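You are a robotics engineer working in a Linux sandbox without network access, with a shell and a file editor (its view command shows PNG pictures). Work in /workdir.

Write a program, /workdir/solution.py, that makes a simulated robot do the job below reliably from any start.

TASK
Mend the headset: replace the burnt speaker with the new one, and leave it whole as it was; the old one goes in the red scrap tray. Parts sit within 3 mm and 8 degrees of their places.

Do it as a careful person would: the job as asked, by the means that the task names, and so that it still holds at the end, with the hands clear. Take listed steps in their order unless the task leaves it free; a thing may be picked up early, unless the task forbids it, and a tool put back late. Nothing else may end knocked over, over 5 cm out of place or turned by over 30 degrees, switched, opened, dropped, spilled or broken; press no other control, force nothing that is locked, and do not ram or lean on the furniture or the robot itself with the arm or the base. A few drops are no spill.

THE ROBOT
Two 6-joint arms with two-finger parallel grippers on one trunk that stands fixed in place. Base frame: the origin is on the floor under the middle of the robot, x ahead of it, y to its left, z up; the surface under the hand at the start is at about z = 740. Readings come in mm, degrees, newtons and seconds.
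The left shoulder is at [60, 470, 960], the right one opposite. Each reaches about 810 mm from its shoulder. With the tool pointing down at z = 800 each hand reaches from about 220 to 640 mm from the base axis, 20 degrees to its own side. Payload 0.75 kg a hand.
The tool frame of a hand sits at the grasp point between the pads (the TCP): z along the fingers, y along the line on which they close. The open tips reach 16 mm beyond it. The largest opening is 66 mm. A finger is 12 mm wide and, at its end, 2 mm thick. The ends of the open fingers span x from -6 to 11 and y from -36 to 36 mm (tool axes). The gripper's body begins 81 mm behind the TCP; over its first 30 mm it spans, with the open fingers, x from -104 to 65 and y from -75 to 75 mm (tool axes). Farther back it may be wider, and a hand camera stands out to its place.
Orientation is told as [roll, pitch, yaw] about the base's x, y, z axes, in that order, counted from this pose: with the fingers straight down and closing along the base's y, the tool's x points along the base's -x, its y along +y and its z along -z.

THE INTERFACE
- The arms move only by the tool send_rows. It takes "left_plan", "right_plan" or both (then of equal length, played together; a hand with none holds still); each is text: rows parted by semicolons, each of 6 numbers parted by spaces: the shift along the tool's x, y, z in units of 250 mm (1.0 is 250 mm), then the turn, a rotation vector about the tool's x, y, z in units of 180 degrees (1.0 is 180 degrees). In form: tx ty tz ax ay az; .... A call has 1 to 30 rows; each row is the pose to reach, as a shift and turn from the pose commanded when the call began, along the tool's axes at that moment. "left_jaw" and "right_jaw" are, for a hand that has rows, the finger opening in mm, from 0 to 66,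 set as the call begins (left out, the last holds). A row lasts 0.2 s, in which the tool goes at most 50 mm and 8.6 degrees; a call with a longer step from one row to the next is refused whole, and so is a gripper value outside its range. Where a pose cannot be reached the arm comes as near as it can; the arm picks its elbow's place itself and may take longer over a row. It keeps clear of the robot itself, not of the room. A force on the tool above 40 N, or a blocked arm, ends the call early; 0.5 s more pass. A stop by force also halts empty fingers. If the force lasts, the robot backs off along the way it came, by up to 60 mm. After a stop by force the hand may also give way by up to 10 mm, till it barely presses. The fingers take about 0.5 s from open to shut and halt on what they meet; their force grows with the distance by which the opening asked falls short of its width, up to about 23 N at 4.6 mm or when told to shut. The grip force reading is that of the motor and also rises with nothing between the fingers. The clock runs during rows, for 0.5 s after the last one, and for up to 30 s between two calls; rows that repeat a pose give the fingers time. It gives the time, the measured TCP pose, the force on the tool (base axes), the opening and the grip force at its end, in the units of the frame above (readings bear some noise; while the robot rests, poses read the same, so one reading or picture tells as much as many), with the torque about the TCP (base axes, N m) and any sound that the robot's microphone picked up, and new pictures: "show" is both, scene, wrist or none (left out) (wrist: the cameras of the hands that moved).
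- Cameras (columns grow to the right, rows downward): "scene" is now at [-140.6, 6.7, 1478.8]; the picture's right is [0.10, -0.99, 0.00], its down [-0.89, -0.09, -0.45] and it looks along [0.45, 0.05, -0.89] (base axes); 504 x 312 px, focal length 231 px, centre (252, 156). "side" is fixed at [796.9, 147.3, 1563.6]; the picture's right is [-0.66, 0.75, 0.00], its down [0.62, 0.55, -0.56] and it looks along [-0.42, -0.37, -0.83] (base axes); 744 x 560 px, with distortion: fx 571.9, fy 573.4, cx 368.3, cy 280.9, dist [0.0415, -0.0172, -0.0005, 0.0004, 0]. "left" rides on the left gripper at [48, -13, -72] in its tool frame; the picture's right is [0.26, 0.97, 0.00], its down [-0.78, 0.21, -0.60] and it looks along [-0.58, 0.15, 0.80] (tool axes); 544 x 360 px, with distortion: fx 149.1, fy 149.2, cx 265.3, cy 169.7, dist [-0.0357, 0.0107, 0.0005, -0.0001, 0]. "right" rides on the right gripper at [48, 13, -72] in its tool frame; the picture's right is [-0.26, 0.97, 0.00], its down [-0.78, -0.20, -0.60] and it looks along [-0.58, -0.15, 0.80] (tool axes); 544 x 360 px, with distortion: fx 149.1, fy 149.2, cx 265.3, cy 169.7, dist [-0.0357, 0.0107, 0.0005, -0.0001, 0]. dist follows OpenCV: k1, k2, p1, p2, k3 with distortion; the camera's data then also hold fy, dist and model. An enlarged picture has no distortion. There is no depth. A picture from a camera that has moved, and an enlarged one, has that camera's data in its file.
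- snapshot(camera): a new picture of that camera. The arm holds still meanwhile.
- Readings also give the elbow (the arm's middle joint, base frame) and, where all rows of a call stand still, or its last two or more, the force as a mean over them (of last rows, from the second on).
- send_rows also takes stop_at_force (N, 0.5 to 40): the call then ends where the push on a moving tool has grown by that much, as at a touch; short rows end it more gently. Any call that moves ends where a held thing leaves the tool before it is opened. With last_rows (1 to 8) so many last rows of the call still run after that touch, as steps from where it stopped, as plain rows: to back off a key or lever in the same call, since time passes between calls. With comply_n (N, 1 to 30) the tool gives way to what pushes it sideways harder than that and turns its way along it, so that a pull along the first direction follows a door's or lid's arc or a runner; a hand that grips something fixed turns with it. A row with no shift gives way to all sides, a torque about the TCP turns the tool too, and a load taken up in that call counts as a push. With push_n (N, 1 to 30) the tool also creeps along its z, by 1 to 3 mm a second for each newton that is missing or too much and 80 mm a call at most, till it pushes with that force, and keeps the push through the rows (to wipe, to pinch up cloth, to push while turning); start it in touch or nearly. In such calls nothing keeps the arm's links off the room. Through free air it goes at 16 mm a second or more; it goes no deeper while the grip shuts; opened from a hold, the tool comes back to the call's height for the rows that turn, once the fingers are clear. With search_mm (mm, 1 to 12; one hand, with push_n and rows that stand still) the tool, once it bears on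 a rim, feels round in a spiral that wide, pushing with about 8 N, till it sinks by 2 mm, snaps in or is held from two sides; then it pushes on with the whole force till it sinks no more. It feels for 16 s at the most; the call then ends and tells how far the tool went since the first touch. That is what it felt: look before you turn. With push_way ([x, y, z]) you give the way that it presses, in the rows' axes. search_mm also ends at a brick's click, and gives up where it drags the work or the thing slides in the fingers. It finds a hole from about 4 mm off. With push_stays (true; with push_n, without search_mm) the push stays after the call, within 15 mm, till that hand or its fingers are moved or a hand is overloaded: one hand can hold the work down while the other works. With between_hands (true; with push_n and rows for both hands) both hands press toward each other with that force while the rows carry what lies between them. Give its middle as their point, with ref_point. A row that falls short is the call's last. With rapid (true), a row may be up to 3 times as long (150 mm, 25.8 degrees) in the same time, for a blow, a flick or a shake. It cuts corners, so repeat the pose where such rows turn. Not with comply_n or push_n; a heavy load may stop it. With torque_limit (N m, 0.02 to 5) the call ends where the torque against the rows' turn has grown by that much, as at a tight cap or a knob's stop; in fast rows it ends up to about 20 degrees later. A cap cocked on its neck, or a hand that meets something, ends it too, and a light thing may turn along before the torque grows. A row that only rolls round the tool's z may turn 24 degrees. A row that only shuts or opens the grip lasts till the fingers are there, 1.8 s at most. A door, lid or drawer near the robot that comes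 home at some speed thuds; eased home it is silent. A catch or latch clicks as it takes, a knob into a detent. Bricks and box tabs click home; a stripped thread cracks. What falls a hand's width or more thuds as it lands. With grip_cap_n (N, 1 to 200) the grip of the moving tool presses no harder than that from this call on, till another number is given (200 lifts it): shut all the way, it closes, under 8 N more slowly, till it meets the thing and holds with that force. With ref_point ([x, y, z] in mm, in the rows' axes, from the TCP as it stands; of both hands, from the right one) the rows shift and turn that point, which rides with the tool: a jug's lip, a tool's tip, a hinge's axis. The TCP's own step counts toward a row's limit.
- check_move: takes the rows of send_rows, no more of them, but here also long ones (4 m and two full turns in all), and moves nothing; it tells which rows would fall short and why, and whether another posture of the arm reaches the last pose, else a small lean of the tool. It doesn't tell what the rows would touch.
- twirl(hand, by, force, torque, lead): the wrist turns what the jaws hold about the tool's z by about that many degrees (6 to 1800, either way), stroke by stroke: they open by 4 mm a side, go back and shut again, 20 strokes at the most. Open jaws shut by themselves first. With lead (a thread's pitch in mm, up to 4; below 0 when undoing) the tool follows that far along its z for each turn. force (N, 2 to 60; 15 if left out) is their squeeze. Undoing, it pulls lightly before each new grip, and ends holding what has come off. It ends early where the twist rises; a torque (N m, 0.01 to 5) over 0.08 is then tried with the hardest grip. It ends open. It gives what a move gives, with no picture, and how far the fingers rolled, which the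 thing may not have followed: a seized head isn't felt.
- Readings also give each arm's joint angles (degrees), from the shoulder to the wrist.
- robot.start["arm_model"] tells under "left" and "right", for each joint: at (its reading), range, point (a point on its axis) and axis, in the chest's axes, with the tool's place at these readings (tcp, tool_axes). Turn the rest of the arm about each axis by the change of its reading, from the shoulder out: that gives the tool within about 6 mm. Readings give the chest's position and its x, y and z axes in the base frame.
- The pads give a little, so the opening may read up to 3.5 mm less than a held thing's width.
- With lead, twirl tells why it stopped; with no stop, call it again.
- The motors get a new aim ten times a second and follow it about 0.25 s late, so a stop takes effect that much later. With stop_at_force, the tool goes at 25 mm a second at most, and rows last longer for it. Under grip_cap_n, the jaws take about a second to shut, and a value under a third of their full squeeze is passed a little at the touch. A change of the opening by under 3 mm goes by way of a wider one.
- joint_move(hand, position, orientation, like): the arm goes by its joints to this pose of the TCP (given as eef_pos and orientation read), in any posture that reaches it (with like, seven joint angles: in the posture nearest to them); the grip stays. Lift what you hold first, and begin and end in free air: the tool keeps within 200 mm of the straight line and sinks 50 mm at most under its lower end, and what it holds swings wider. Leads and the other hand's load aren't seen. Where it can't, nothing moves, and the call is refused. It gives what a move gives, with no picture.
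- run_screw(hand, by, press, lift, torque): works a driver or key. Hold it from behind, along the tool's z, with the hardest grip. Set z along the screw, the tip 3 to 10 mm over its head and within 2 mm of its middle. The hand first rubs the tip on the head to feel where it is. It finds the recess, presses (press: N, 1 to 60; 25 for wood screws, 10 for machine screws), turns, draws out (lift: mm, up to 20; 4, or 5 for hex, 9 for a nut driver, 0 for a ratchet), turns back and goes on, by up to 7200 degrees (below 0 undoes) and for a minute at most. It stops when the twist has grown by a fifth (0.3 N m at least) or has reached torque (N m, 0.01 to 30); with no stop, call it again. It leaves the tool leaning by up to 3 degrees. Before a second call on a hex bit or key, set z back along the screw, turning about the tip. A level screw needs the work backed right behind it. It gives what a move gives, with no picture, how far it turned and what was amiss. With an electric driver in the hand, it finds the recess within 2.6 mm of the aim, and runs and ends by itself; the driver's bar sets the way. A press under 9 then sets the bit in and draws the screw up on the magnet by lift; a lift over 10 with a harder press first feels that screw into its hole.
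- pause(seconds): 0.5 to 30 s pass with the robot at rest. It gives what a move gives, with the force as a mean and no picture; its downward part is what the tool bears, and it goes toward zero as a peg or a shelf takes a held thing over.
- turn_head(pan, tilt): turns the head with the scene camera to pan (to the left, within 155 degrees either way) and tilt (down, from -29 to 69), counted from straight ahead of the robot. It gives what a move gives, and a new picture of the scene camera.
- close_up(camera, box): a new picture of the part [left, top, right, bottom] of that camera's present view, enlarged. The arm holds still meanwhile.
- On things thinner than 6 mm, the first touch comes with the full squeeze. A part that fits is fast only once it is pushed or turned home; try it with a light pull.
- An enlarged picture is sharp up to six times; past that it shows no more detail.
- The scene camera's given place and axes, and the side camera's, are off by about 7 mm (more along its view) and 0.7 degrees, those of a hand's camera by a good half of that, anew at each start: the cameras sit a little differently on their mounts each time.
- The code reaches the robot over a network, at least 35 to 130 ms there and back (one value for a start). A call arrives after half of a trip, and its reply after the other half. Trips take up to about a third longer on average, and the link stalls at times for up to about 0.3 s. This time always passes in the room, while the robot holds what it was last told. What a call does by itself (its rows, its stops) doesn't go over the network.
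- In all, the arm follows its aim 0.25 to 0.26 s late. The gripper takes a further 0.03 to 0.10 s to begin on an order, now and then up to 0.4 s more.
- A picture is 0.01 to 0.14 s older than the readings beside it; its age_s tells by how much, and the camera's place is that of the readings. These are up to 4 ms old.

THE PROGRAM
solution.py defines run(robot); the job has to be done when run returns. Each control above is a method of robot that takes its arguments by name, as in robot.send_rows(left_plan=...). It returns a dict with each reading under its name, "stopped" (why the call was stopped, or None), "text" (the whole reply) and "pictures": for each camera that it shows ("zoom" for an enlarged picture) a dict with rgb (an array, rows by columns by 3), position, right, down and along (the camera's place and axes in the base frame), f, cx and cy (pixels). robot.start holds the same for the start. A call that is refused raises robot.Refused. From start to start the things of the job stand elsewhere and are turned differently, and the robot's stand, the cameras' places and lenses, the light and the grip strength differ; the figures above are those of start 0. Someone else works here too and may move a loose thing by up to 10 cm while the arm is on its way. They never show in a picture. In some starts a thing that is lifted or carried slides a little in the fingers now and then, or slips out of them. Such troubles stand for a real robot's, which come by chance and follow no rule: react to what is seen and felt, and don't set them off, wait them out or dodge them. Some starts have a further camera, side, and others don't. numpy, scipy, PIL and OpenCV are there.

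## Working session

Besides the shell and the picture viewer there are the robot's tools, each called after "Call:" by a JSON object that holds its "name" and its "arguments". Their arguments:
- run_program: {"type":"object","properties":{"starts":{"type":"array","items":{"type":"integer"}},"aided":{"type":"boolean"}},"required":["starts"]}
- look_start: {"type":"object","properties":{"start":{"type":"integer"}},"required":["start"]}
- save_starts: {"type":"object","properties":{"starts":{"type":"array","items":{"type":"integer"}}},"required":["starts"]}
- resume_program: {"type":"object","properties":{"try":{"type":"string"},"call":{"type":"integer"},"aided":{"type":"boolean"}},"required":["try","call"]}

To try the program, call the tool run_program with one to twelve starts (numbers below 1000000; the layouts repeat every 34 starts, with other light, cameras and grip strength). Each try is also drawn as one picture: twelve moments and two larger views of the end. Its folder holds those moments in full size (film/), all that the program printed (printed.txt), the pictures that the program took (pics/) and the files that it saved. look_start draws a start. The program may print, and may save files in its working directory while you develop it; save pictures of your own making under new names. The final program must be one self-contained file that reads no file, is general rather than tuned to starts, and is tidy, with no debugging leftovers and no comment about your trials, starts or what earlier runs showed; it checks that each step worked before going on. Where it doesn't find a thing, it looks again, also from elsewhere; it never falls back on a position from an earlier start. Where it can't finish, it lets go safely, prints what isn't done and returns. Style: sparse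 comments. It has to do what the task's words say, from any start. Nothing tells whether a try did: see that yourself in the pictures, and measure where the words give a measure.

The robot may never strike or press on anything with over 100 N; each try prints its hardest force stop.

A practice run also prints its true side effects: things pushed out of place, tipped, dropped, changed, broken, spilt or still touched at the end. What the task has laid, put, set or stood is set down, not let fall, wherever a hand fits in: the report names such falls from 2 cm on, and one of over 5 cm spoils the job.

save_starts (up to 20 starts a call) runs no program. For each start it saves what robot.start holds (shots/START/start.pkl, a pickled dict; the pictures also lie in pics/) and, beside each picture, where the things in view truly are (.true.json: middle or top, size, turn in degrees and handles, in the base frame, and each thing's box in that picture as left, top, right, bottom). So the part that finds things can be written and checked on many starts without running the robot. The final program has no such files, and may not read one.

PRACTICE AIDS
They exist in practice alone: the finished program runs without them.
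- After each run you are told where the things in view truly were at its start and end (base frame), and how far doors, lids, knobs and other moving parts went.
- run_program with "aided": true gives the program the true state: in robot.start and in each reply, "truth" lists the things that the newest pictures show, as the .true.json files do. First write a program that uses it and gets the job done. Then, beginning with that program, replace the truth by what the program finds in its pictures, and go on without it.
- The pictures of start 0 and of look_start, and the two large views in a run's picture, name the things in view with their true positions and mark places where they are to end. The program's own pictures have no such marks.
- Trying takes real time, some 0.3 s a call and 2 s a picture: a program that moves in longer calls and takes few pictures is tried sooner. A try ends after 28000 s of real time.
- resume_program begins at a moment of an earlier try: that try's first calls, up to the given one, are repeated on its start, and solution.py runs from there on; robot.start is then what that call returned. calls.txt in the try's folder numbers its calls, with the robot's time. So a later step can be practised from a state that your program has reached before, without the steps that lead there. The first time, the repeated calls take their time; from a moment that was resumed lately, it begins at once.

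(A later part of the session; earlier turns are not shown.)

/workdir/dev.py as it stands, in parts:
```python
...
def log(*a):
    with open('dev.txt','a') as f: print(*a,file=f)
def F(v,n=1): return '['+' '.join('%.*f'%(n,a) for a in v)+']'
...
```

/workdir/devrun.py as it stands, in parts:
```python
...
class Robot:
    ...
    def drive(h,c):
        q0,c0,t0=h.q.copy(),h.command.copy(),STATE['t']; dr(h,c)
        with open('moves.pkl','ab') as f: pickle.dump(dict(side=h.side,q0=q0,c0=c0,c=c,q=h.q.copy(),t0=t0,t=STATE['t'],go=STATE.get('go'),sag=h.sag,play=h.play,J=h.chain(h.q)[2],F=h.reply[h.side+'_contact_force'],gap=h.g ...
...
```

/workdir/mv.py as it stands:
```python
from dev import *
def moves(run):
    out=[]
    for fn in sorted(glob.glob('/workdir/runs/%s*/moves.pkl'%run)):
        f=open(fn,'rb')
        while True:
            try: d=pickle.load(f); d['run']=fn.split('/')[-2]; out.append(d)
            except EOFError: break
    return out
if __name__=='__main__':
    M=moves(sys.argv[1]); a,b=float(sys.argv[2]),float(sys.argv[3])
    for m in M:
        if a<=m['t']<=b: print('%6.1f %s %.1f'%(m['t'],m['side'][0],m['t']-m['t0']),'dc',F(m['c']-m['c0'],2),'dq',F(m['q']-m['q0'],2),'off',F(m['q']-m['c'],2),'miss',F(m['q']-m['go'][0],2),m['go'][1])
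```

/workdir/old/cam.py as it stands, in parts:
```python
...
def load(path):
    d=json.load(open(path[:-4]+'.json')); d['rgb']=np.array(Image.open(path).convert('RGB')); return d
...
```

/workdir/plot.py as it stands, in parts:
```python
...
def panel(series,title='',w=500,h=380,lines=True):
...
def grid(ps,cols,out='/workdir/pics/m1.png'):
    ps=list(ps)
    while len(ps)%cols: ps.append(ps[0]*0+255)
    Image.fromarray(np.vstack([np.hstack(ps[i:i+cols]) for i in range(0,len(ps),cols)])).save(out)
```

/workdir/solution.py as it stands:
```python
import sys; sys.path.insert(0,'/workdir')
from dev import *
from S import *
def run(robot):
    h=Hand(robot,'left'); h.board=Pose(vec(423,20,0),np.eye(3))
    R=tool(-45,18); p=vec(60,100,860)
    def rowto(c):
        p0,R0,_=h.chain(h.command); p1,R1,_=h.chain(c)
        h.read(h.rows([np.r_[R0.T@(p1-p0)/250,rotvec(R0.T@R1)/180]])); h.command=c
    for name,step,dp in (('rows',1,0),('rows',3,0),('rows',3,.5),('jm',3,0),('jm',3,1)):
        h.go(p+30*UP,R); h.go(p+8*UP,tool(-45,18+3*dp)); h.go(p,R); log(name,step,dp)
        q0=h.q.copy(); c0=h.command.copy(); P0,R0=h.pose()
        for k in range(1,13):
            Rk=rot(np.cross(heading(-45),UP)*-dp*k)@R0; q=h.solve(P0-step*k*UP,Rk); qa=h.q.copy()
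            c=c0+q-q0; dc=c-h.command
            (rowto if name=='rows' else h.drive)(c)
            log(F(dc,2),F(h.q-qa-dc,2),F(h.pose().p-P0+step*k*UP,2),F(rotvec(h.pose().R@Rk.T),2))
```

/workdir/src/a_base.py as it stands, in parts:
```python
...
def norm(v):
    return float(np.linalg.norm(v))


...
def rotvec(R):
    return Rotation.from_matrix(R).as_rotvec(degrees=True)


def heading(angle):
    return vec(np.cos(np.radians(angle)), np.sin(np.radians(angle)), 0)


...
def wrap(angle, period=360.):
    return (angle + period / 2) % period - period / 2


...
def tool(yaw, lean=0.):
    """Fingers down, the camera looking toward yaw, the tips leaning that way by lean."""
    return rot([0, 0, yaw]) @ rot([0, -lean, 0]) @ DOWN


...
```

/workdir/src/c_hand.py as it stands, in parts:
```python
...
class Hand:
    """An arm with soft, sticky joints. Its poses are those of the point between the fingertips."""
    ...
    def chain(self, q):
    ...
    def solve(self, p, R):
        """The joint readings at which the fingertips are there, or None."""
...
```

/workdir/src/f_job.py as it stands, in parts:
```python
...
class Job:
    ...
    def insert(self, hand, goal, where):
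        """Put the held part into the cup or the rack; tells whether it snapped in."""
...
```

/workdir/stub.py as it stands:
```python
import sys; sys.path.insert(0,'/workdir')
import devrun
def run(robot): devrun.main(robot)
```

```bash
cd /workdir; cat runs/040*/dev.txt
```

```text
rows 1 0
[0.00 0.08 0.07 0.01 -0.15 -0.01] [-0.02 0.04 -0.07 -0.01 0.04 0.00] [0.27 0.09 -0.07] [0.02 0.01 0.02]
[-0.00 0.08 0.07 0.01 -0.15 -0.01] [-0.00 -0.06 -0.05 -0.01 0.14 0.01] [0.19 0.17 0.66] [0.04 0.03 0.02]
[0.00 0.08 0.07 0.01 -0.15 -0.01] [-0.01 -0.02 0.05 -0.01 -0.03 0.00] [0.15 0.31 0.61] [0.04 0.02 0.02]
[-0.00 0.08 0.07 0.01 -0.15 -0.01] [-0.01 -0.07 0.28 0.02 -0.16 -0.01] [-0.50 0.88 -0.20] [0.06 0.07 0.04]
[-0.00 0.08 0.07 0.01 -0.15 -0.01] [0.02 0.06 -0.03 -0.00 0.13 0.01] [-0.97 0.99 -0.73] [0.16 0.20 0.03]
[-0.00 0.08 0.07 0.01 -0.15 -0.01] [-0.01 -0.07 -0.04 0.00 0.08 0.04] [-0.84 0.99 0.14] [0.12 0.18 0.07]
[-0.00 0.08 0.07 0.01 -0.15 -0.01] [-0.01 -0.02 -0.07 -0.02 0.04 -0.03] [-0.51 0.90 0.72] [0.11 0.12 0.04]
[-0.00 0.08 0.07 0.01 -0.15 -0.01] [0.01 0.14 -0.08 -0.00 -0.07 0.01] [-0.24 0.55 -0.05] [0.10 0.11 0.04]
[-0.00 0.08 0.06 0.01 -0.15 -0.01] [-0.01 -0.02 0.03 -0.01 0.06 0.01] [-0.45 0.84 -0.11] [0.16 0.16 0.05]
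[-0.00 0.08 0.06 0.01 -0.15 -0.01] [-0.02 -0.02 -0.06 0.05 -0.04 -0.02] [-0.02 0.56 0.44] [0.05 0.10 0.08]
[-0.00 0.08 0.06 0.01 -0.15 -0.01] [0.00 -0.04 0.05 -0.01 -0.18 0.05] [0.34 0.28 0.72] [-0.06 -0.03 0.12]
[-0.00 0.08 0.06 0.01 -0.14 -0.01] [0.02 0.03 -0.07 -0.00 0.14 0.01] [0.12 0.23 0.73] [0.00 0.05 0.11]
rows 3 0
[-0.00 0.24 0.21 0.02 -0.44 -0.03] [0.00 -0.04 0.09 0.09 -0.19 -0.16] [0.05 -0.34 0.04] [-0.11 -0.09 -0.12]
[-0.00 0.24 0.20 0.02 -0.44 -0.03] [-0.01 -0.06 -0.10 -0.02 0.15 0.02] [0.25 -0.35 1.02] [-0.11 -0.11 -0.10]
[-0.00 0.24 0.19 0.02 -0.44 -0.03] [0.01 -0.04 0.26 -0.01 -0.27 0.02] [-0.13 -0.08 0.12] [-0.13 -0.15 -0.09]
[-0.00 0.25 0.19 0.02 -0.44 -0.03] [-0.00 0.23 -0.15 0.01 0.25 0.05] [-0.52 0.21 -1.51] [0.06 0.13 -0.04]
[-0.00 0.25 0.18 0.02 -0.43 -0.03] [-0.00 -0.05 -0.20 -0.04 0.13 0.03] [0.18 -0.17 -0.00] [0.01 0.02 -0.03]
[-0.00 0.26 0.18 0.02 -0.43 -0.03] [0.01 0.13 -0.05 -0.01 -0.25 0.02] [0.89 -0.85 -0.62] [-0.10 -0.13 -0.01]
[-0.00 0.26 0.17 0.02 -0.43 -0.03] [-0.00 -0.02 0.02 0.07 0.11 -0.16] [0.42 -0.68 -0.67] [-0.05 -0.04 -0.14]
[-0.00 0.26 0.16 0.02 -0.43 -0.03] [-0.01 0.25 -0.15 -0.00 0.06 0.01] [0.55 -0.68 -2.29] [0.05 0.09 -0.12]
[-0.00 0.27 0.16 0.02 -0.42 -0.03] [0.01 -0.10 -0.12 -0.04 0.09 0.03] [1.02 -1.02 -0.80] [-0.01 -0.02 -0.12]
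[-0.00 0.27 0.15 0.02 -0.42 -0.03] [-0.01 -0.17 0.11 0.07 -0.07 -0.07] [0.97 -1.05 0.31] [-0.12 -0.10 -0.13]
[-0.00 0.27 0.15 0.02 -0.42 -0.03] [0.00 0.04 0.08 -0.00 -0.15 0.02] [0.94 -1.01 -0.40] [-0.14 -0.12 -0.11]
[-0.00 0.28 0.14 0.02 -0.42 -0.03] [-0.01 0.02 -0.05 -0.03 0.09 0.02] [1.03 -0.82 -0.37] [-0.09 -0.09 -0.09]
rows 3 0.5
[0.02 0.52 -0.41 -0.09 0.38 0.08] [-0.00 0.22 -0.46 -0.11 0.33 0.20] [0.98 -0.38 0.23] [0.09 0.05 0.14]
[0.02 0.53 -0.42 -0.09 0.39 0.08] [0.02 -0.42 0.42 0.09 -0.32 -0.10] [0.38 -0.45 2.17] [-0.15 -0.18 0.07]
[0.02 0.53 -0.43 -0.09 0.39 0.07] [0.01 0.18 -0.10 -0.09 0.09 0.18] [0.38 -0.27 0.88] [-0.02 -0.06 0.19]
[0.02 0.54 -0.44 -0.09 0.40 0.07] [0.03 0.08 0.17 0.20 -0.16 -0.09] [-0.54 -0.58 -0.65] [-0.09 0.11 0.17]
[0.02 0.54 -0.44 -0.08 0.40 0.07] [-0.03 0.03 -0.07 -0.13 -0.20 -0.06] [0.74 -0.68 -0.38] [-0.13 -0.17 0.10]
[0.02 0.54 -0.45 -0.08 0.40 0.07] [0.08 -0.04 -0.14 -0.12 0.29 0.20] [0.31 -0.89 0.52] [-0.01 -0.11 0.16]
[0.02 0.55 -0.46 -0.08 0.41 0.07] [-0.01 -0.17 0.34 0.27 -0.23 -0.08] [-0.72 -0.94 0.42] [-0.22 -0.01 0.21]
[0.02 0.55 -0.47 -0.08 0.41 0.07] [-0.03 0.08 -0.19 -0.02 0.41 -0.34] [-0.92 -0.37 0.44] [0.03 0.15 -0.11]
[0.02 0.56 -0.48 -0.08 0.42 0.07] [-0.04 0.43 -0.67 -0.10 0.27 0.13] [0.96 -1.08 -0.18] [0.10 0.14 0.00]
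[0.02 0.56 -0.49 -0.08 0.42 0.07] [-0.00 -0.29 0.36 0.08 -0.35 -0.06] [0.71 -1.11 0.82] [-0.11 -0.04 -0.01]
[0.02 0.57 -0.50 -0.08 0.43 0.07] [0.02 0.27 -0.14 -0.12 -0.01 0.15] [1.01 -1.09 -0.95] [0.02 0.01 0.08]
[0.02 0.57 -0.51 -0.08 0.43 0.06] [-0.05 -0.25 0.11 -0.04 0.29 0.01] [0.52 0.04 0.65] [0.14 0.10 0.11]
jm 3 0
[-0.00 0.23 0.21 0.02 -0.44 -0.03] [0.03 -0.02 0.15 -0.07 -0.02 0.05] [-0.61 0.40 -0.69] [0.11 0.05 -0.02]
[-0.00 0.24 0.20 0.02 -0.44 -0.03] [-0.01 -0.05 -0.05 -0.02 0.01 0.02] [-0.26 0.31 0.02] [0.06 -0.02 0.00]
[-0.00 0.24 0.20 0.02 -0.44 -0.03] [0.01 0.06 -0.12 -0.04 0.03 0.03] [0.11 -0.01 0.12] [0.06 -0.07 0.00]
[-0.00 0.25 0.19 0.02 -0.44 -0.03] [-0.00 -0.07 0.07 -0.02 -0.01 0.02] [0.01 0.19 0.37] [0.06 -0.08 0.02]
[-0.00 0.25 0.18 0.02 -0.43 -0.03] [-0.00 0.06 -0.09 -0.02 0.10 0.02] [0.10 0.19 0.22] [0.11 -0.04 0.03]
[-0.00 0.25 0.18 0.02 -0.43 -0.03] [-0.01 -0.11 0.17 -0.02 -0.10 0.02] [-0.14 0.58 0.37] [0.10 -0.07 0.05]
[-0.00 0.26 0.17 0.02 -0.43 -0.03] [0.01 0.11 -0.03 -0.02 -0.12 0.02] [0.15 0.32 -0.39] [0.08 -0.11 0.06]
[-0.00 0.26 0.17 0.02 -0.43 -0.03] [0.00 -0.07 0.15 -0.02 0.00 0.02] [-0.41 0.79 -0.57] [0.14 -0.05 0.07]
[-0.00 0.26 0.16 0.02 -0.42 -0.03] [-0.00 0.01 -0.11 0.00 0.13 -0.04] [-0.28 0.68 -0.12] [0.16 -0.04 0.02]
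[-0.00 0.27 0.15 0.02 -0.42 -0.03] [0.00 0.07 -0.10 -0.05 0.04 0.03] [-0.01 0.56 -0.29] [0.19 -0.05 0.02]
[-0.00 0.27 0.15 0.02 -0.42 -0.03] [0.01 -0.02 -0.05 -0.03 0.01 -0.01] [0.24 0.38 0.18] [0.18 -0.11 -0.01]
[-0.00 0.28 0.14 0.02 -0.42 -0.03] [0.00 -0.00 0.18 0.00 -0.09 -0.04] [-0.39 0.85 -0.74] [0.25 -0.05 -0.05]
jm 3 1
[0.05 0.81 -1.03 -0.20 1.21 0.18] [-0.04 0.35 -0.55 0.07 0.49 0.02] [0.63 -0.30 -0.66] [0.13 0.28 0.07]
[0.04 0.83 -1.05 -0.19 1.22 0.17] [-0.02 -0.20 0.45 0.01 -0.43 0.04] [0.27 0.22 -0.93] [0.00 0.14 0.15]
[0.04 0.84 -1.07 -0.18 1.22 0.16] [0.08 -0.02 0.08 -0.10 -0.08 0.23] [-0.14 -0.04 -1.14] [0.02 0.11 0.26]
[0.04 0.85 -1.10 -0.17 1.23 0.16] [-0.05 0.02 -0.15 0.07 0.24 0.03] [-0.04 0.19 -0.65] [0.03 0.24 0.36]
[0.04 0.87 -1.12 -0.17 1.24 0.15] [0.04 0.05 0.06 -0.16 -0.22 0.04] [0.34 0.06 -1.33] [0.07 0.06 0.31]
[0.04 0.88 -1.14 -0.16 1.25 0.14] [-0.01 -0.03 -0.08 0.10 0.22 -0.11] [-0.05 0.08 -0.75] [0.09 0.18 0.25]
[0.04 0.90 -1.17 -0.15 1.26 0.13] [-0.01 0.21 -0.39 0.02 0.37 0.03] [0.25 -0.12 -0.84] [0.19 0.34 0.29]
[0.04 0.92 -1.19 -0.15 1.27 0.13] [-0.05 -0.26 0.59 0.04 -0.67 -0.05] [0.27 0.33 -1.16] [-0.04 0.09 0.33]
[0.04 0.93 -1.22 -0.14 1.28 0.12] [0.01 0.15 -0.34 -0.05 0.38 0.10] [0.42 0.33 -1.01] [0.11 0.22 0.40]
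[0.04 0.95 -1.25 -0.13 1.29 0.11] [0.05 -0.09 0.08 0.03 -0.04 0.01] [-0.02 -0.02 -0.57] [0.06 0.20 0.37]
[0.04 0.97 -1.28 -0.13 1.31 0.11] [-0.03 -0.03 0.21 0.03 -0.29 -0.22] [0.11 0.16 -1.30] [-0.01 0.10 0.19]
[0.04 0.99 -1.32 -0.12 1.32 0.10] [-0.02 0.15 -0.28 0.01 0.26 0.19] [0.36 0.10 -1.31] [0.05 0.22 0.40]
```

```bash
cd /workdir; cp stub.py solution.py; cat > mv2.py <<'E'
from mv import *
import plot
M=[m for m in moves('039') if m['go'][1] in(None,0)]
q0=np.array([m['q0'] for m in M]);q=np.array([m['q'] for m in M]);c=np.array([m['c'] for m in M]);c0=np.array([m['c0'] for m in M]);J=np.array([m['J'] for m in M])
dq=q-q0; off=q-c; dc=np.einsum('nij,nj->ni',J,c-c0); sh=np.linalg.norm(dc[:,:3],axis=1); ro=np.linalg.norm(dc[:,3:],axis=1)
ps=[]
for j in range(6):
    x=np.sign(dq[:,j])*np.log10(1+abs(dq[:,j])/.05)
    ps.append(plot.panel([(x[k],off[k,j].clip(-1.5,3)) for k in (ro<.5,(ro>=.5)&(ro<2),ro>=2)],'J%d off vs log dq'%j,lines=False,w=540))
ps.append(plot.panel([(np.log10(ro+.01),off[:,3].clip(-1.5,1.5))],'J5 off vs log rot',lines=False,w=540))
ps.append(plot.panel([(np.log10(sh+.01),off[:,3].clip(-1.5,1.5))],'J5 off vs log shift',lines=False,w=540))
ps.append(plot.panel([(q[:,4],off[:,3].clip(-1.5,1.5))],'J5 off vs q6',lines=False,w=540))
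plot.grid(ps,3)
E
python3 mv2.py
```

```text
(no output)
```

View /workdir/pics/m1.png

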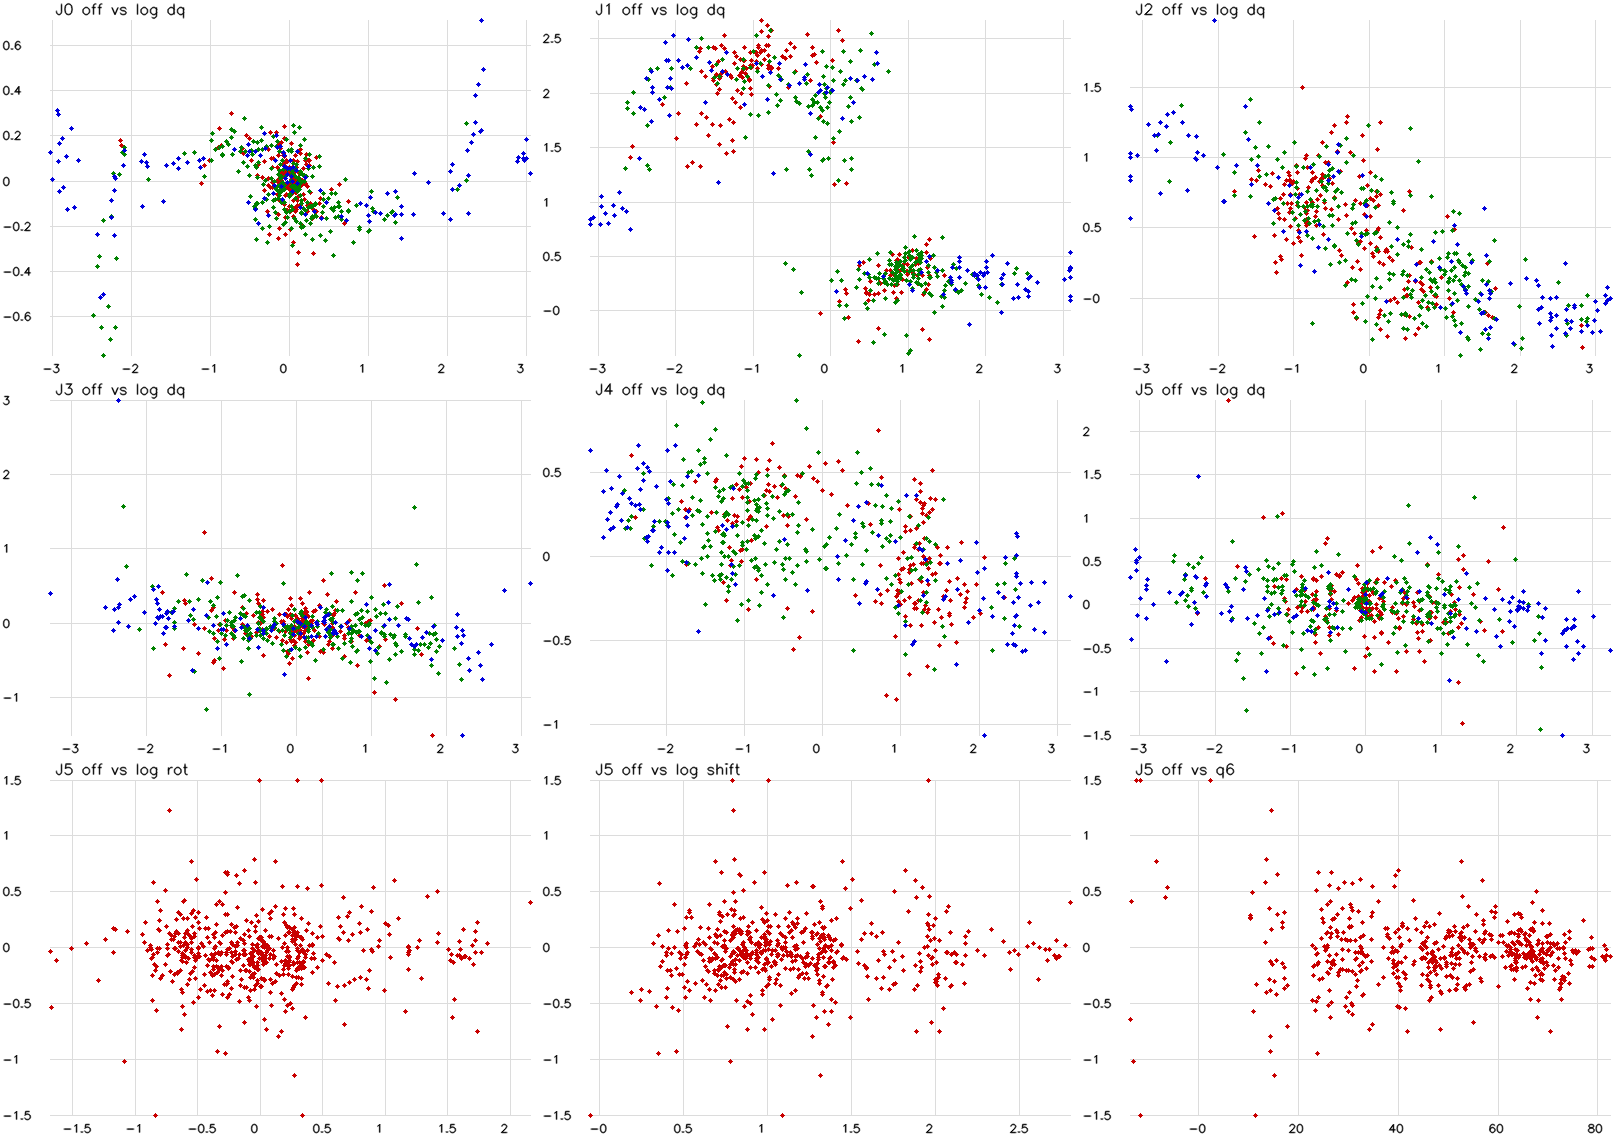

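```bash
cd /workdir; cat > mv3.py <<'E'
from mv import *
from S import *
import plot
M=[m for m in moves('039_start2') if m['go'][1] in(None,0) and m['side']=='left']
class R_: pass
r=R_(); r.start=pickle.load(open('shots/2/start.pkl','rb')); h=Hand(r,'left')
X=[];Y=[]
for m in M:
    dq=m['q']-m['q0']; way=np.sign(dq)
    ok=(abs(dq[1:3])>.08).all()
    aim=m['q']-vec(0,1.3,.4,0,.1,0)+way*vec(.13,.97,.36,.05,.1,.15)
    aim[0]=m['c'][0] if abs(dq[0])<.05 else aim[0]
    if not ok: continue
    p,R,_=h.chain(m['c']); p1,R1,_=h.chain(aim)
    e=Rotation.from_matrix(R@DOWN).as_euler('xyz',degrees=True); e1=Rotation.from_matrix(R1@DOWN).as_euler('xyz',degrees=True)
    X.append(np.r_[p,e]); Y.append(np.r_[p1-p,wrap(e1-e)])
X=np.array(X);Y=np.array(Y); print(len(X),1.48*np.median(abs(Y-np.median(Y,0)),0))
ps=[]
for k in range(6):
    per=np.geomspace(.08,6,6000); y=(Y[:,k]-np.median(Y[:,k])); y=y.clip(-2*y.std(),2*y.std())
    pw=abs(np.exp(2j*np.pi*X[:,k][None]/per[:,None])@y)/np.sqrt(len(y))/y.std(); b=pw.argmax(); print(k,per[b],pw[b])
    ps.append(plot.panel([(X[:,k]%per[b],y)],'%d per %.3f'%(k,per[b]),lines=False,w=540))
plot.grid(ps,3)
E
python3 mv3.py
```

```text
193 [1.09 0.97 1.92 0.18 0.29 0.27]
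0 0.0854763008518762 2.6100491101570444
1 0.8520837464064426 2.6138995109954255
2 1.1056809709008693 3.243573842746145
3 0.08023063623590665 2.158579264418939
4 0.14877114080792822 2.991688278572151
5 0.11211964337344116 3.2450866034199484
```

```bash
cd /workdir; cat > solution.py <<'E'
import sys; sys.path.insert(0,'/workdir')
from dev import *
from S import *
def run(robot):
    h=Hand(robot,'left'); h.board=Pose(vec(423,20,0),np.eye(3))
    R=tool(-45,18); p=vec(0,100,900)
    for step,dp,dy in ((5,0,0),(5,.01,0),(5,.05,0),(5,.2,0),(5,0,.2),(5,0,1),(1.5,0,0),(5,0,0)):
        h.go(p+30*UP,R); h.go(p+8*UP,R); h.go(p,R)
        P0,R0,_=h.chain(h.command); out=[]; c=h.command.copy()
        for k in range(1,17):
            Rk=rot([0,0,dy*k])@rot(np.cross(heading(-45),UP)*dp*k)@R0; Pk=P0-step*k*UP
            for _ in range(5):
                a,B,J=h.chain(c); c=c+np.linalg.solve(J,np.r_[Pk-a,rotvec(Rk@B.T)])
            h.drive(c); a,B,_=h.chain(h.q); out.append(np.r_[h.q-c,a-Pk,rotvec(B@Rk.T)])
        out=np.array(out); log(step,dp,dy,F(np.diff(out,axis=0).std(0)/1.414,2),'J6',F(out[:,4],2))
E
```

```text
(no output)
```

Call:
{"name": "run_program", "arguments": {"starts": [2], "aided": true}}

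```text
start 2: the program ran to its end; ended at 120 s after 152 calls; force stops 0; side effects: none; picture: runs/041_start2/film.png
truly, at the start (base frame, mm): new speaker middle [324.0, -85.0, 758.0], turned -99.0 degrees; red dust screen middle [423.0, 20.0, 777.0], turned -90.0 degrees; black ear pad middle [423.0, 20.0, 780.0], turned -90.0 degrees; scrap top [312.0, -232.0, 755.0], turned -158.0 degrees; red scrap tray middle [312.0, -232.0, 760.0], turned -158.0 degrees; black headset middle [482.0, -49.0, 772.0], turned -90.0 degrees; blue project board middle [452.0, 2.0, 765.0], turned -90.0 degrees
truly, at the end (base frame, mm): new speaker middle [324.0, -85.0, 758.0], turned -99.0 degrees; red dust screen middle [423.0, 20.0, 777.0], turned -90.0 degrees; black ear pad middle [423.0, 20.0, 780.0], turned -90.0 degrees; scrap top [312.0, -232.0, 755.0], turned -158.0 degrees; blue project board middle [452.0, 2.0, 765.0], turned -90.0 degrees; black headset middle [482.0, -49.0, 772.0], turned -90.0 degrees; red scrap tray middle [312.0, -232.0, 760.0], turned -158.0 degrees; headset leaflet middle [782.0, -58.0, 873.0], turned -85.0 degrees; blue t-shirt middle [619.0, 464.0, 773.0]; cream basket middle [632.0, 470.0, 770.0], turned -90.0 degrees
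```

```bash
cd /workdir; cat runs/041*/dev.txt
```

```text
5 0 0 [0.01 0.05 0.08 0.01 0.07 0.01 0.26 0.15 0.24 0.02 0.03 0.01] J6 [0.43 0.44 0.44 0.49 0.38 0.38 0.46 0.34 0.41 0.42 0.47 0.33 0.53 0.47 0.31 0.35]
5 0.01 0 [0.01 0.03 0.05 0.01 0.05 0.02 0.15 0.17 0.33 0.03 0.03 0.02] J6 [0.10 0.26 0.15 0.14 0.21 0.22 0.21 0.29 0.30 0.31 0.37 0.30 0.39 0.44 0.40 0.43]
5 0.05 0 [0.01 0.05 0.12 0.04 0.15 0.04 0.27 0.23 0.27 0.07 0.07 0.02] J6 [-0.04 0.05 0.09 0.17 0.27 0.33 0.50 0.49 0.52 0.48 0.67 0.80 0.80 0.04 0.10 0.12]
5 0.2 0 [0.01 0.07 0.19 0.04 0.28 0.10 0.21 0.22 0.36 0.12 0.13 0.07] J6 [0.30 0.62 0.08 0.55 0.76 0.38 0.60 -0.00 0.38 0.68 0.18 0.45 0.77 0.33 0.57 0.16]
5 0 0.2 [0.04 0.06 0.09 0.12 0.14 0.25 0.23 0.16 0.23 0.10 0.05 0.18] J6 [0.20 0.20 0.31 0.24 0.14 0.33 0.53 0.42 0.28 0.27 0.35 -0.18 0.18 0.22 0.34 0.32]
5 0 1 [0.07 0.09 0.20 0.23 0.26 0.31 0.36 0.33 0.33 0.16 0.11 0.16] J6 [0.35 0.66 -0.06 0.39 0.27 0.53 0.76 0.08 0.34 0.46 0.82 0.55 0.10 -0.14 0.15 0.32]
1.5 0 0 [0.01 0.04 0.05 0.00 0.07 0.00 0.10 0.09 0.41 0.01 0.01 0.00] J6 [0.05 0.18 0.21 0.08 0.19 0.25 0.21 0.06 0.18 0.25 0.26 0.12 0.23 0.19 0.25 0.09]
5 0 0 [0.01 0.05 0.07 0.01 0.05 0.04 0.20 0.19 0.30 0.03 0.02 0.04] J6 [0.32 0.41 0.37 0.44 0.28 0.35 0.35 0.44 0.41 0.38 0.38 0.34 0.39 0.39 0.32 0.45]
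```

```bash
cd /workdir && cp stub.py solution.py && ls && wc -l src/*.py && cat src/a_base.py src/b_board.py
```

```text
__pycache__
cal.py
dev.py
devrun.py
ed.py
lg.sh
lsv.py
mont.py
mounts008.pkl
mv.py
mv2.py
mv3.py
old
ov.py
pics
plot.py
runs
sh2.py
shots
show.py
solution.py
src
start0
stub.py
t1.py
t2.py
t3.py
t3b.py
t4.py
t5.py
t6.py
t7.py
t8.py
tools_list.py
tplan.py
views008.pkl
  257 src/a_base.py
   98 src/b_board.py
  252 src/c_hand.py
  174 src/d_parts.py
  102 src/e_plan.py
  561 src/f_job.py
 1444 total
"""Mend a headset: open the dead cup, swap its speaker and build the cup up again.

All places are in the board's frame (mm): the origin lies under the middle of the dead cup, x points to the
headband and z is the height over the floor. The hand cameras tell where the fingers truly are in that frame.
"""
import collections
import copy
import itertools

import cv2
import numpy as np
from scipy.ndimage import gaussian_filter1d
from scipy.spatial.transform import Rotation

UP = np.array([0., 0., 1.])
DOWN = np.diag([-1., 1., -1.])
BOARD_Z = 751.
TABLE_Z = 740.
BOARD_RGB = np.array([90., 129., 150.])
Pose = collections.namedtuple('Pose', 'p R')
HERE = Pose(np.zeros(3), np.eye(3))


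class Trouble(Exception):
    pass


# ---------------------------------------------------------------- geometry

def vec(*v):
    return np.array(v, float)


def norm(v):
    return float(np.linalg.norm(v))


def unit(v):
    return v / (np.linalg.norm(v, axis=-1, keepdims=True) + 1e-12)


def rot(degrees):
    return cv2.Rodrigues(np.radians(np.asarray(degrees, float)))[0]


def rotvec(R):
    return Rotation.from_matrix(R).as_rotvec(degrees=True)


def heading(angle):
    return vec(np.cos(np.radians(angle)), np.sin(np.radians(angle)), 0)


def bearing(v):
    return float(np.degrees(np.arctan2(v[1], v[0])))


def wrap(angle, period=360.):
    return (angle + period / 2) % period - period / 2


def angle_between(a, b):
    return float(np.degrees(np.arctan2(norm(np.cross(a, b)), a @ b)))


def swing(a, b):
    """The least rotation that takes direction a to direction b."""
    return rot(unit(np.cross(a, b)) * angle_between(a, b))


def level(R):
    """The tilt that this orientation has, and the yaw that is left."""
    tilt = swing(UP, R[:, 2])
    return tilt, bearing((tilt.T @ R)[:, 0])


def compose(a, b):
    return Pose(a.p + a.R @ b.p, a.R @ b.R)


def inverse(a):
    return Pose(-a.R.T @ a.p, a.R.T)


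def shifted(pose, step):
    return Pose(pose.p + pose.R @ step, pose.R)


def tool(yaw, lean=0.):
    """Fingers down, the camera looking toward yaw, the tips leaning that way by lean."""
    return rot([0, 0, yaw]) @ rot([0, -lean, 0]) @ DOWN


def orthonormal(M):
    u, _, v = np.linalg.svd(np.asarray(M, float))
    return u @ v


def jacobian(fun, x, step=1e-3):
    r = fun(x)
    return r, np.stack([(fun(x + d) - r) / step for d in np.eye(len(x)) * step], -1)


def robust_fit(fun, x, mean, info, scale, sigma=1., rounds=5):
    """Gauss-Newton with Cauchy weights and a Gaussian prior; gives the estimate and its information."""
    for _ in range(rounds):
        r, J = jacobian(fun, x)
        w = 1 / (1 + (r / scale) ** 2) / sigma ** 2
        H = J.T * w @ J + info
        x = x - np.linalg.solve(H, J.T * w @ r + info @ (x - mean))
    return x, H


# ---------------------------------------------------------------- pictures

class View:
    """A picture with its camera; p and R place the camera in whatever frame is in use."""

    def __init__(self, pic, gain=None):
        rgb = np.asarray(pic['rgb'])[..., :3].astype(np.float32)
        if gain is None:
            board = rgb[is_board(rgb)]
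            gain = BOARD_RGB / np.median(board, 0) if len(board) > 2000 else np.ones(3)
        self.gain, self.rgb = gain, rgb * np.float32(gain)
        self.size = vec(self.rgb.shape[1], self.rgb.shape[0])
        self.f = vec(pic['f'], pic.get('fy', pic['f']))
        self.c = vec(pic['cx'], pic['cy'])
        self.dist = np.array(pic.get('dist', np.zeros(5)), float)
        self.p = np.array(pic['position'], float)
        self.R = orthonormal(np.transpose([pic['right'], pic['down'], pic['along']]))
        self.free = np.ones(self.rgb.shape[:2], np.float32)
        self.blurred = {}

    def tones(self, blur):
        if blur not in self.blurred:
            self.blurred[blur] = np.log((cv2.GaussianBlur(self.rgb, (0, 0), blur) if blur else self.rgb) + 20)
        return self.blurred[blur]

    def scale(self, P):
        """Pixels per millimetre there."""
        return self.f[0] / max((P - self.p) @ self.R[:, 2], 30)

    def at(self, p, R):
        other = copy.copy(self)
        other.p, other.R = p, R
        return other

    def within(self, pose):
        return self.at(pose.R.T @ (self.p - pose.p), pose.R.T @ self.R)

    def pixel(self, c):
        depth = np.maximum(c[..., 2], np.hypot(c[..., 0], c[..., 1]) / 3 + 1e-6)
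        x, y = c[..., 0] / depth, c[..., 1] / depth
        k1, k2, p1, p2, k3 = self.dist
        r = x * x + y * y
        g = 1 + r * (k1 + r * (k2 + r * k3))
        u = x * g + 2 * p1 * x * y + p2 * (r + 2 * x * x)
        v = y * g + p1 * (r + 2 * y * y) + 2 * p2 * x * y
        return np.stack([u, v], -1) * self.f + self.c

    def project(self, P):
        return self.pixel((P - self.p) @ self.R)

    def rays(self, uv):
        K = np.array([[self.f[0], 0, self.c[0]], [0, self.f[1], self.c[1]], [0, 0, 1]])
        xy = cv2.undistortPoints(np.array(uv, float).reshape(-1, 1, 2), K, self.dist).reshape(-1, 2)
        return unit(np.c_[xy, np.ones(len(xy))] @ self.R.T)

    def on_plane(self, uv, z):
        d = self.rays(uv)
        return self.p + d * ((z - self.p[2]) / d[:, 2])[:, None]

    def shows(self, uv):
        return (sample(self.free, uv) > .99) & (uv > 3).all(-1) & (uv < self.size - 4).all(-1)

    def box(self, P):
        """The part of the picture to enlarge for these points."""
        uv = self.project(P)
        half = np.clip(((np.ptp(uv, axis=0) / 2 + 3) / self.size).max(), 1 / 12, .5) * self.size
        middle = np.clip((uv.min(0) + uv.max(0)) / 2, half, self.size - half)
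        return [int(round(v)) for v in np.r_[middle - half, middle + half]]

    def cover(self, points, margin=2):
        """Mark the outline of these points as hidden."""
        hull = cv2.convexHull(self.project(points).round().astype(np.int32))
        cv2.fillConvexPoly(self.free, hull, 0)
        cv2.polylines(self.free, [hull], True, 0, 2 * margin + 1)

    def normals(self, edges):
        uv = self.project(edges[:, 0])
        along = self.project(edges[:, 0] + .1 * edges[:, 1]) - uv
        out = self.project(edges[:, 0] + .1 * edges[:, 2]) - uv
        n = unit(np.c_[along[:, 1], -along[:, 0]])
        return uv, n * np.where((n * out).sum(1) < 0, -1, 1)[:, None]


def sample(image, uv):
    xy = np.asarray(uv, np.float32).reshape(-1, 2)
    grid = np.resize(xy, (len(xy) // 1024 + 1, min(len(xy) + 1, 1024), 2))
    out = cv2.remap(image, grid, None, cv2.INTER_LINEAR, borderMode=cv2.BORDER_REPLICATE)
    return out.reshape((-1,) + image.shape[2:])[:len(xy)].reshape(np.shape(uv)[:-1] + image.shape[2:])


def contrast(drop, tints):
    """A drop in colour along each edge's tint; without a tint any change counts."""
    return np.where(tints.any(-1), (drop * tints).sum(-1), np.sqrt((drop * drop).mean(-1)))


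def find_steps(image, uv, n, span, blur=1., tints=None):
    """Where the image drops most along each normal, and by how much."""
    t = np.arange(-span - 3 * blur, span + 3 * blur + .01, .5)
    across = np.c_[-n[:, 1], n[:, 0]]
    line = uv[:, None] + n[:, None] * t[None, :, None]
    profile = sum(sample(image, line + k * across[:, None]) for k in (-1, 0, 1)) / 3
    drop = -gaussian_filter1d(profile, 2 * blur, axis=1, order=1, mode='nearest') * 5 * blur
    if tints is not None:
        drop = contrast(drop, tints[:, None])
    peak = np.zeros_like(drop)
    peak[:, 1:-1] = drop[:, 1:-1] * ((drop[:, 1:-1] >= drop[:, :-2]) & (drop[:, 1:-1] > drop[:, 2:]))
    peak = peak.clip(0) * (abs(t) <= span)
    k = (peak * np.exp(-.5 * (t / span) ** 2)).argmax(1).clip(1, len(t) - 2)
    i = np.arange(len(k))
    a, b, c = drop[i, k - 1], drop[i, k], drop[i, k + 1]
    shift = t[k] + (.25 * (a - c) / np.minimum(a - 2 * b + c, -1e-6)).clip(-.5, .5)
    return uv + n * shift[:, None], peak[i, k]


# Edges are arrays [point, direction along, direction out of the side where the image is higher].

def segment(a, b, out, count):
    a, b = vec(*a), vec(*b)
    t = (np.arange(count)[:, None] + .5) / count
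    return np.stack(np.broadcast_arrays(a + (b - a) * t, unit(b - a), vec(*out)), 1)


def rectangle(middle, size, yaw, counts, sign=1):
    R, parts = rot([0, 0, yaw]), []
    for k, count in enumerate(counts):
        out, along = R[:, k], R[:, 1 - k] * (size[1 - k] / 2 - 2)
        for s in (-1, 1):
            mid = vec(*middle) + s * out * size[k] / 2
            parts.append(segment(mid - along, mid + along, sign * s * out, count))
    return np.concatenate(parts)


def circle(middle, radius, count, sign=1):
    a = np.arange(count) * 2 * np.pi / count
    u = np.c_[np.cos(a), np.sin(a), 0 * a]
    return np.stack([u * radius + middle, np.cross(UP, u), sign * u], 1)


def blueness(rgb):
    return rgb[..., 2] - rgb[..., 0]


def is_board(rgb):
    return (blueness(rgb) > .22 * rgb[..., 2]) & (rgb[..., 2] > 40) & (rgb[..., 1] > rgb[..., 0])


# ---------------------------------------------------------------- the board

BOARD_MIDDLE = vec(29, -18, BOARD_Z)
BOARD_SIZE = vec(290, 600)
LABEL = vec(-65.94, -1.29, BOARD_Z + .2)
RACK = vec(134.4, 116.3, 763.3)
OTHER_CUP = vec(0, -138, 0)
BLUE_EDGES = np.concatenate([rectangle(BOARD_MIDDLE, BOARD_SIZE, 0, (100, 50)),
                             rectangle(LABEL, (17.5, 63), 1.92, (20, 6), -1)])
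WHITE_EDGES = rectangle(RACK, (22.6, 143.6), 0, (40, 4))


def match_board(view, span):
    """Pair the board's edges with the picture: their points, where they were seen, and the normals."""
    found = []
    for edges, image in ((BLUE_EDGES, blueness(view.rgb)), (WHITE_EDGES, view.rgb[..., 0].copy())):
        uv, n = view.normals(edges)
        seen, drop = find_steps(image, uv, n, span)
        inside, outside = sample(view.rgb, seen - 3 * n), sample(view.rgb, seen + 3 * n)
        ok = (drop > 12) & view.shows(uv) & view.shows(seen)
        if edges is BLUE_EDGES:
            ok &= is_board(inside) & (blueness(outside) < .5 * blueness(inside))
        else:
            ok &= (inside[:, 0] > 80) & (inside[:, 2] < 1.15 * inside[:, 0])
        found.append((edges[ok, 0], seen[ok], n[ok]))
    return [np.concatenate(part) for part in zip(*found)]


def fit_board(place, x, mean, info, spans):
    """Fit x so that the view place(x) shows the board; gives x, its information and how many edges agree."""
    for span in spans:
        P, seen, n = match_board(place(x), span)
        if len(P) < 12:
            return mean, info, 0

        def miss(y):
            return ((place(y).project(P) - seen) * n).sum(1)
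        x, H = robust_fit(miss, x, mean, info, span / 5, max(.8, span / 3), 4)
    return x, H, int((abs(miss(x)) < .6).sum())


def search_board(place, mean, cov):
    """Like fit_board, from a poor guess."""
    view = place(mean)
    image = cv2.GaussianBlur(is_board(view.rgb).astype(np.float32), (0, 0), 3)
    edges = BLUE_EDGES[::2]
    uv, n = view.normals(edges)
    keep = view.shows(uv)
    if keep.sum() < 6:
        return mean, np.linalg.inv(cov), 0
    P, n = edges[keep, 0], n[keep]
    _, J = jacobian(lambda y: place(y).project(P), mean)
    steps = np.random.default_rng(0).multivariate_normal(0 * mean, cov, 1500)
    steps[0] = 0
    uv = uv[keep] + np.einsum('pij,tj->tpi', J, steps)
    score = ((sample(image, uv - 5 * n) - sample(image, uv + 5 * n)) * view.shows(uv)).sum(1)
    fits = [fit_board(place, mean + steps[k], mean, np.linalg.inv(cov), (14, 9, 5, 3, 2))
            for k in np.argsort(-score)[:5]]
    return max(fits, key=lambda fit: fit[2])


def overhead(view, middle, half, z, scale=1.):
    """The plane at height z as seen from above, where it is seen, and the place of each of its pixels."""
    xs, ys = (np.arange(-h, h, 1 / scale) + m for h, m in zip(half, middle))
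    P = np.stack(np.broadcast_arrays(xs[:, None], ys[None], z), -1)
    uv = view.project(P)
    return sample(view.rgb, uv), view.shows(uv), P


def find_board(view):
    """The board's frame in the robot's, and the head's view in the board's frame; or None."""
    rgb, seen, P = overhead(view, (450, 0), (450, 700), BOARD_Z, .5)
    blue = cv2.morphologyEx((is_board(rgb) & seen).astype(np.uint8), cv2.MORPH_OPEN, np.ones((3, 3)))
    for bridge in (1, 9, 17, 29):
        joined = cv2.morphologyEx(blue, cv2.MORPH_CLOSE, np.ones((bridge, bridge)))
        _, labels, stats, _ = cv2.connectedComponentsWithStats(joined)
        if len(stats) < 2:
            return None
        inside = labels == 1 + stats[1:, cv2.CC_STAT_AREA].argmax()
        middle, size, yaw = cv2.minAreaRect(P[inside][:, :2].astype(np.float32))
        if abs(np.sort(size) - BOARD_SIZE).max() > 60:
            continue
        fits = []
        for turn in (0, 180):
            R0 = rot([0, 0, yaw + turn + 90 * (size[0] > size[1])])
            p0 = vec(*middle, BOARD_Z) - R0 @ BOARD_MIDDLE

            def place(x):
                R = rot([0, 0, x[2]]) @ R0
                return view.at(R.T @ (view.p + x[3:6] - p0 - vec(x[0], x[1], 0)), R.T @ rot(x[6:]) @ view.R)
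            x, _, agree = search_board(place, np.zeros(9), np.diag(vec(15, 15, 2, 5, 5, 5, .5, .5, .5) ** 2))
            fits.append((agree, p0 + vec(x[0], x[1], 0), rot([0, 0, x[2]]) @ R0, place(x)))
        agree, origin, axes, placed = max(fits, key=lambda fit: fit[0])
        if agree > 120:
            return Pose(origin, axes), placed
    return None
```

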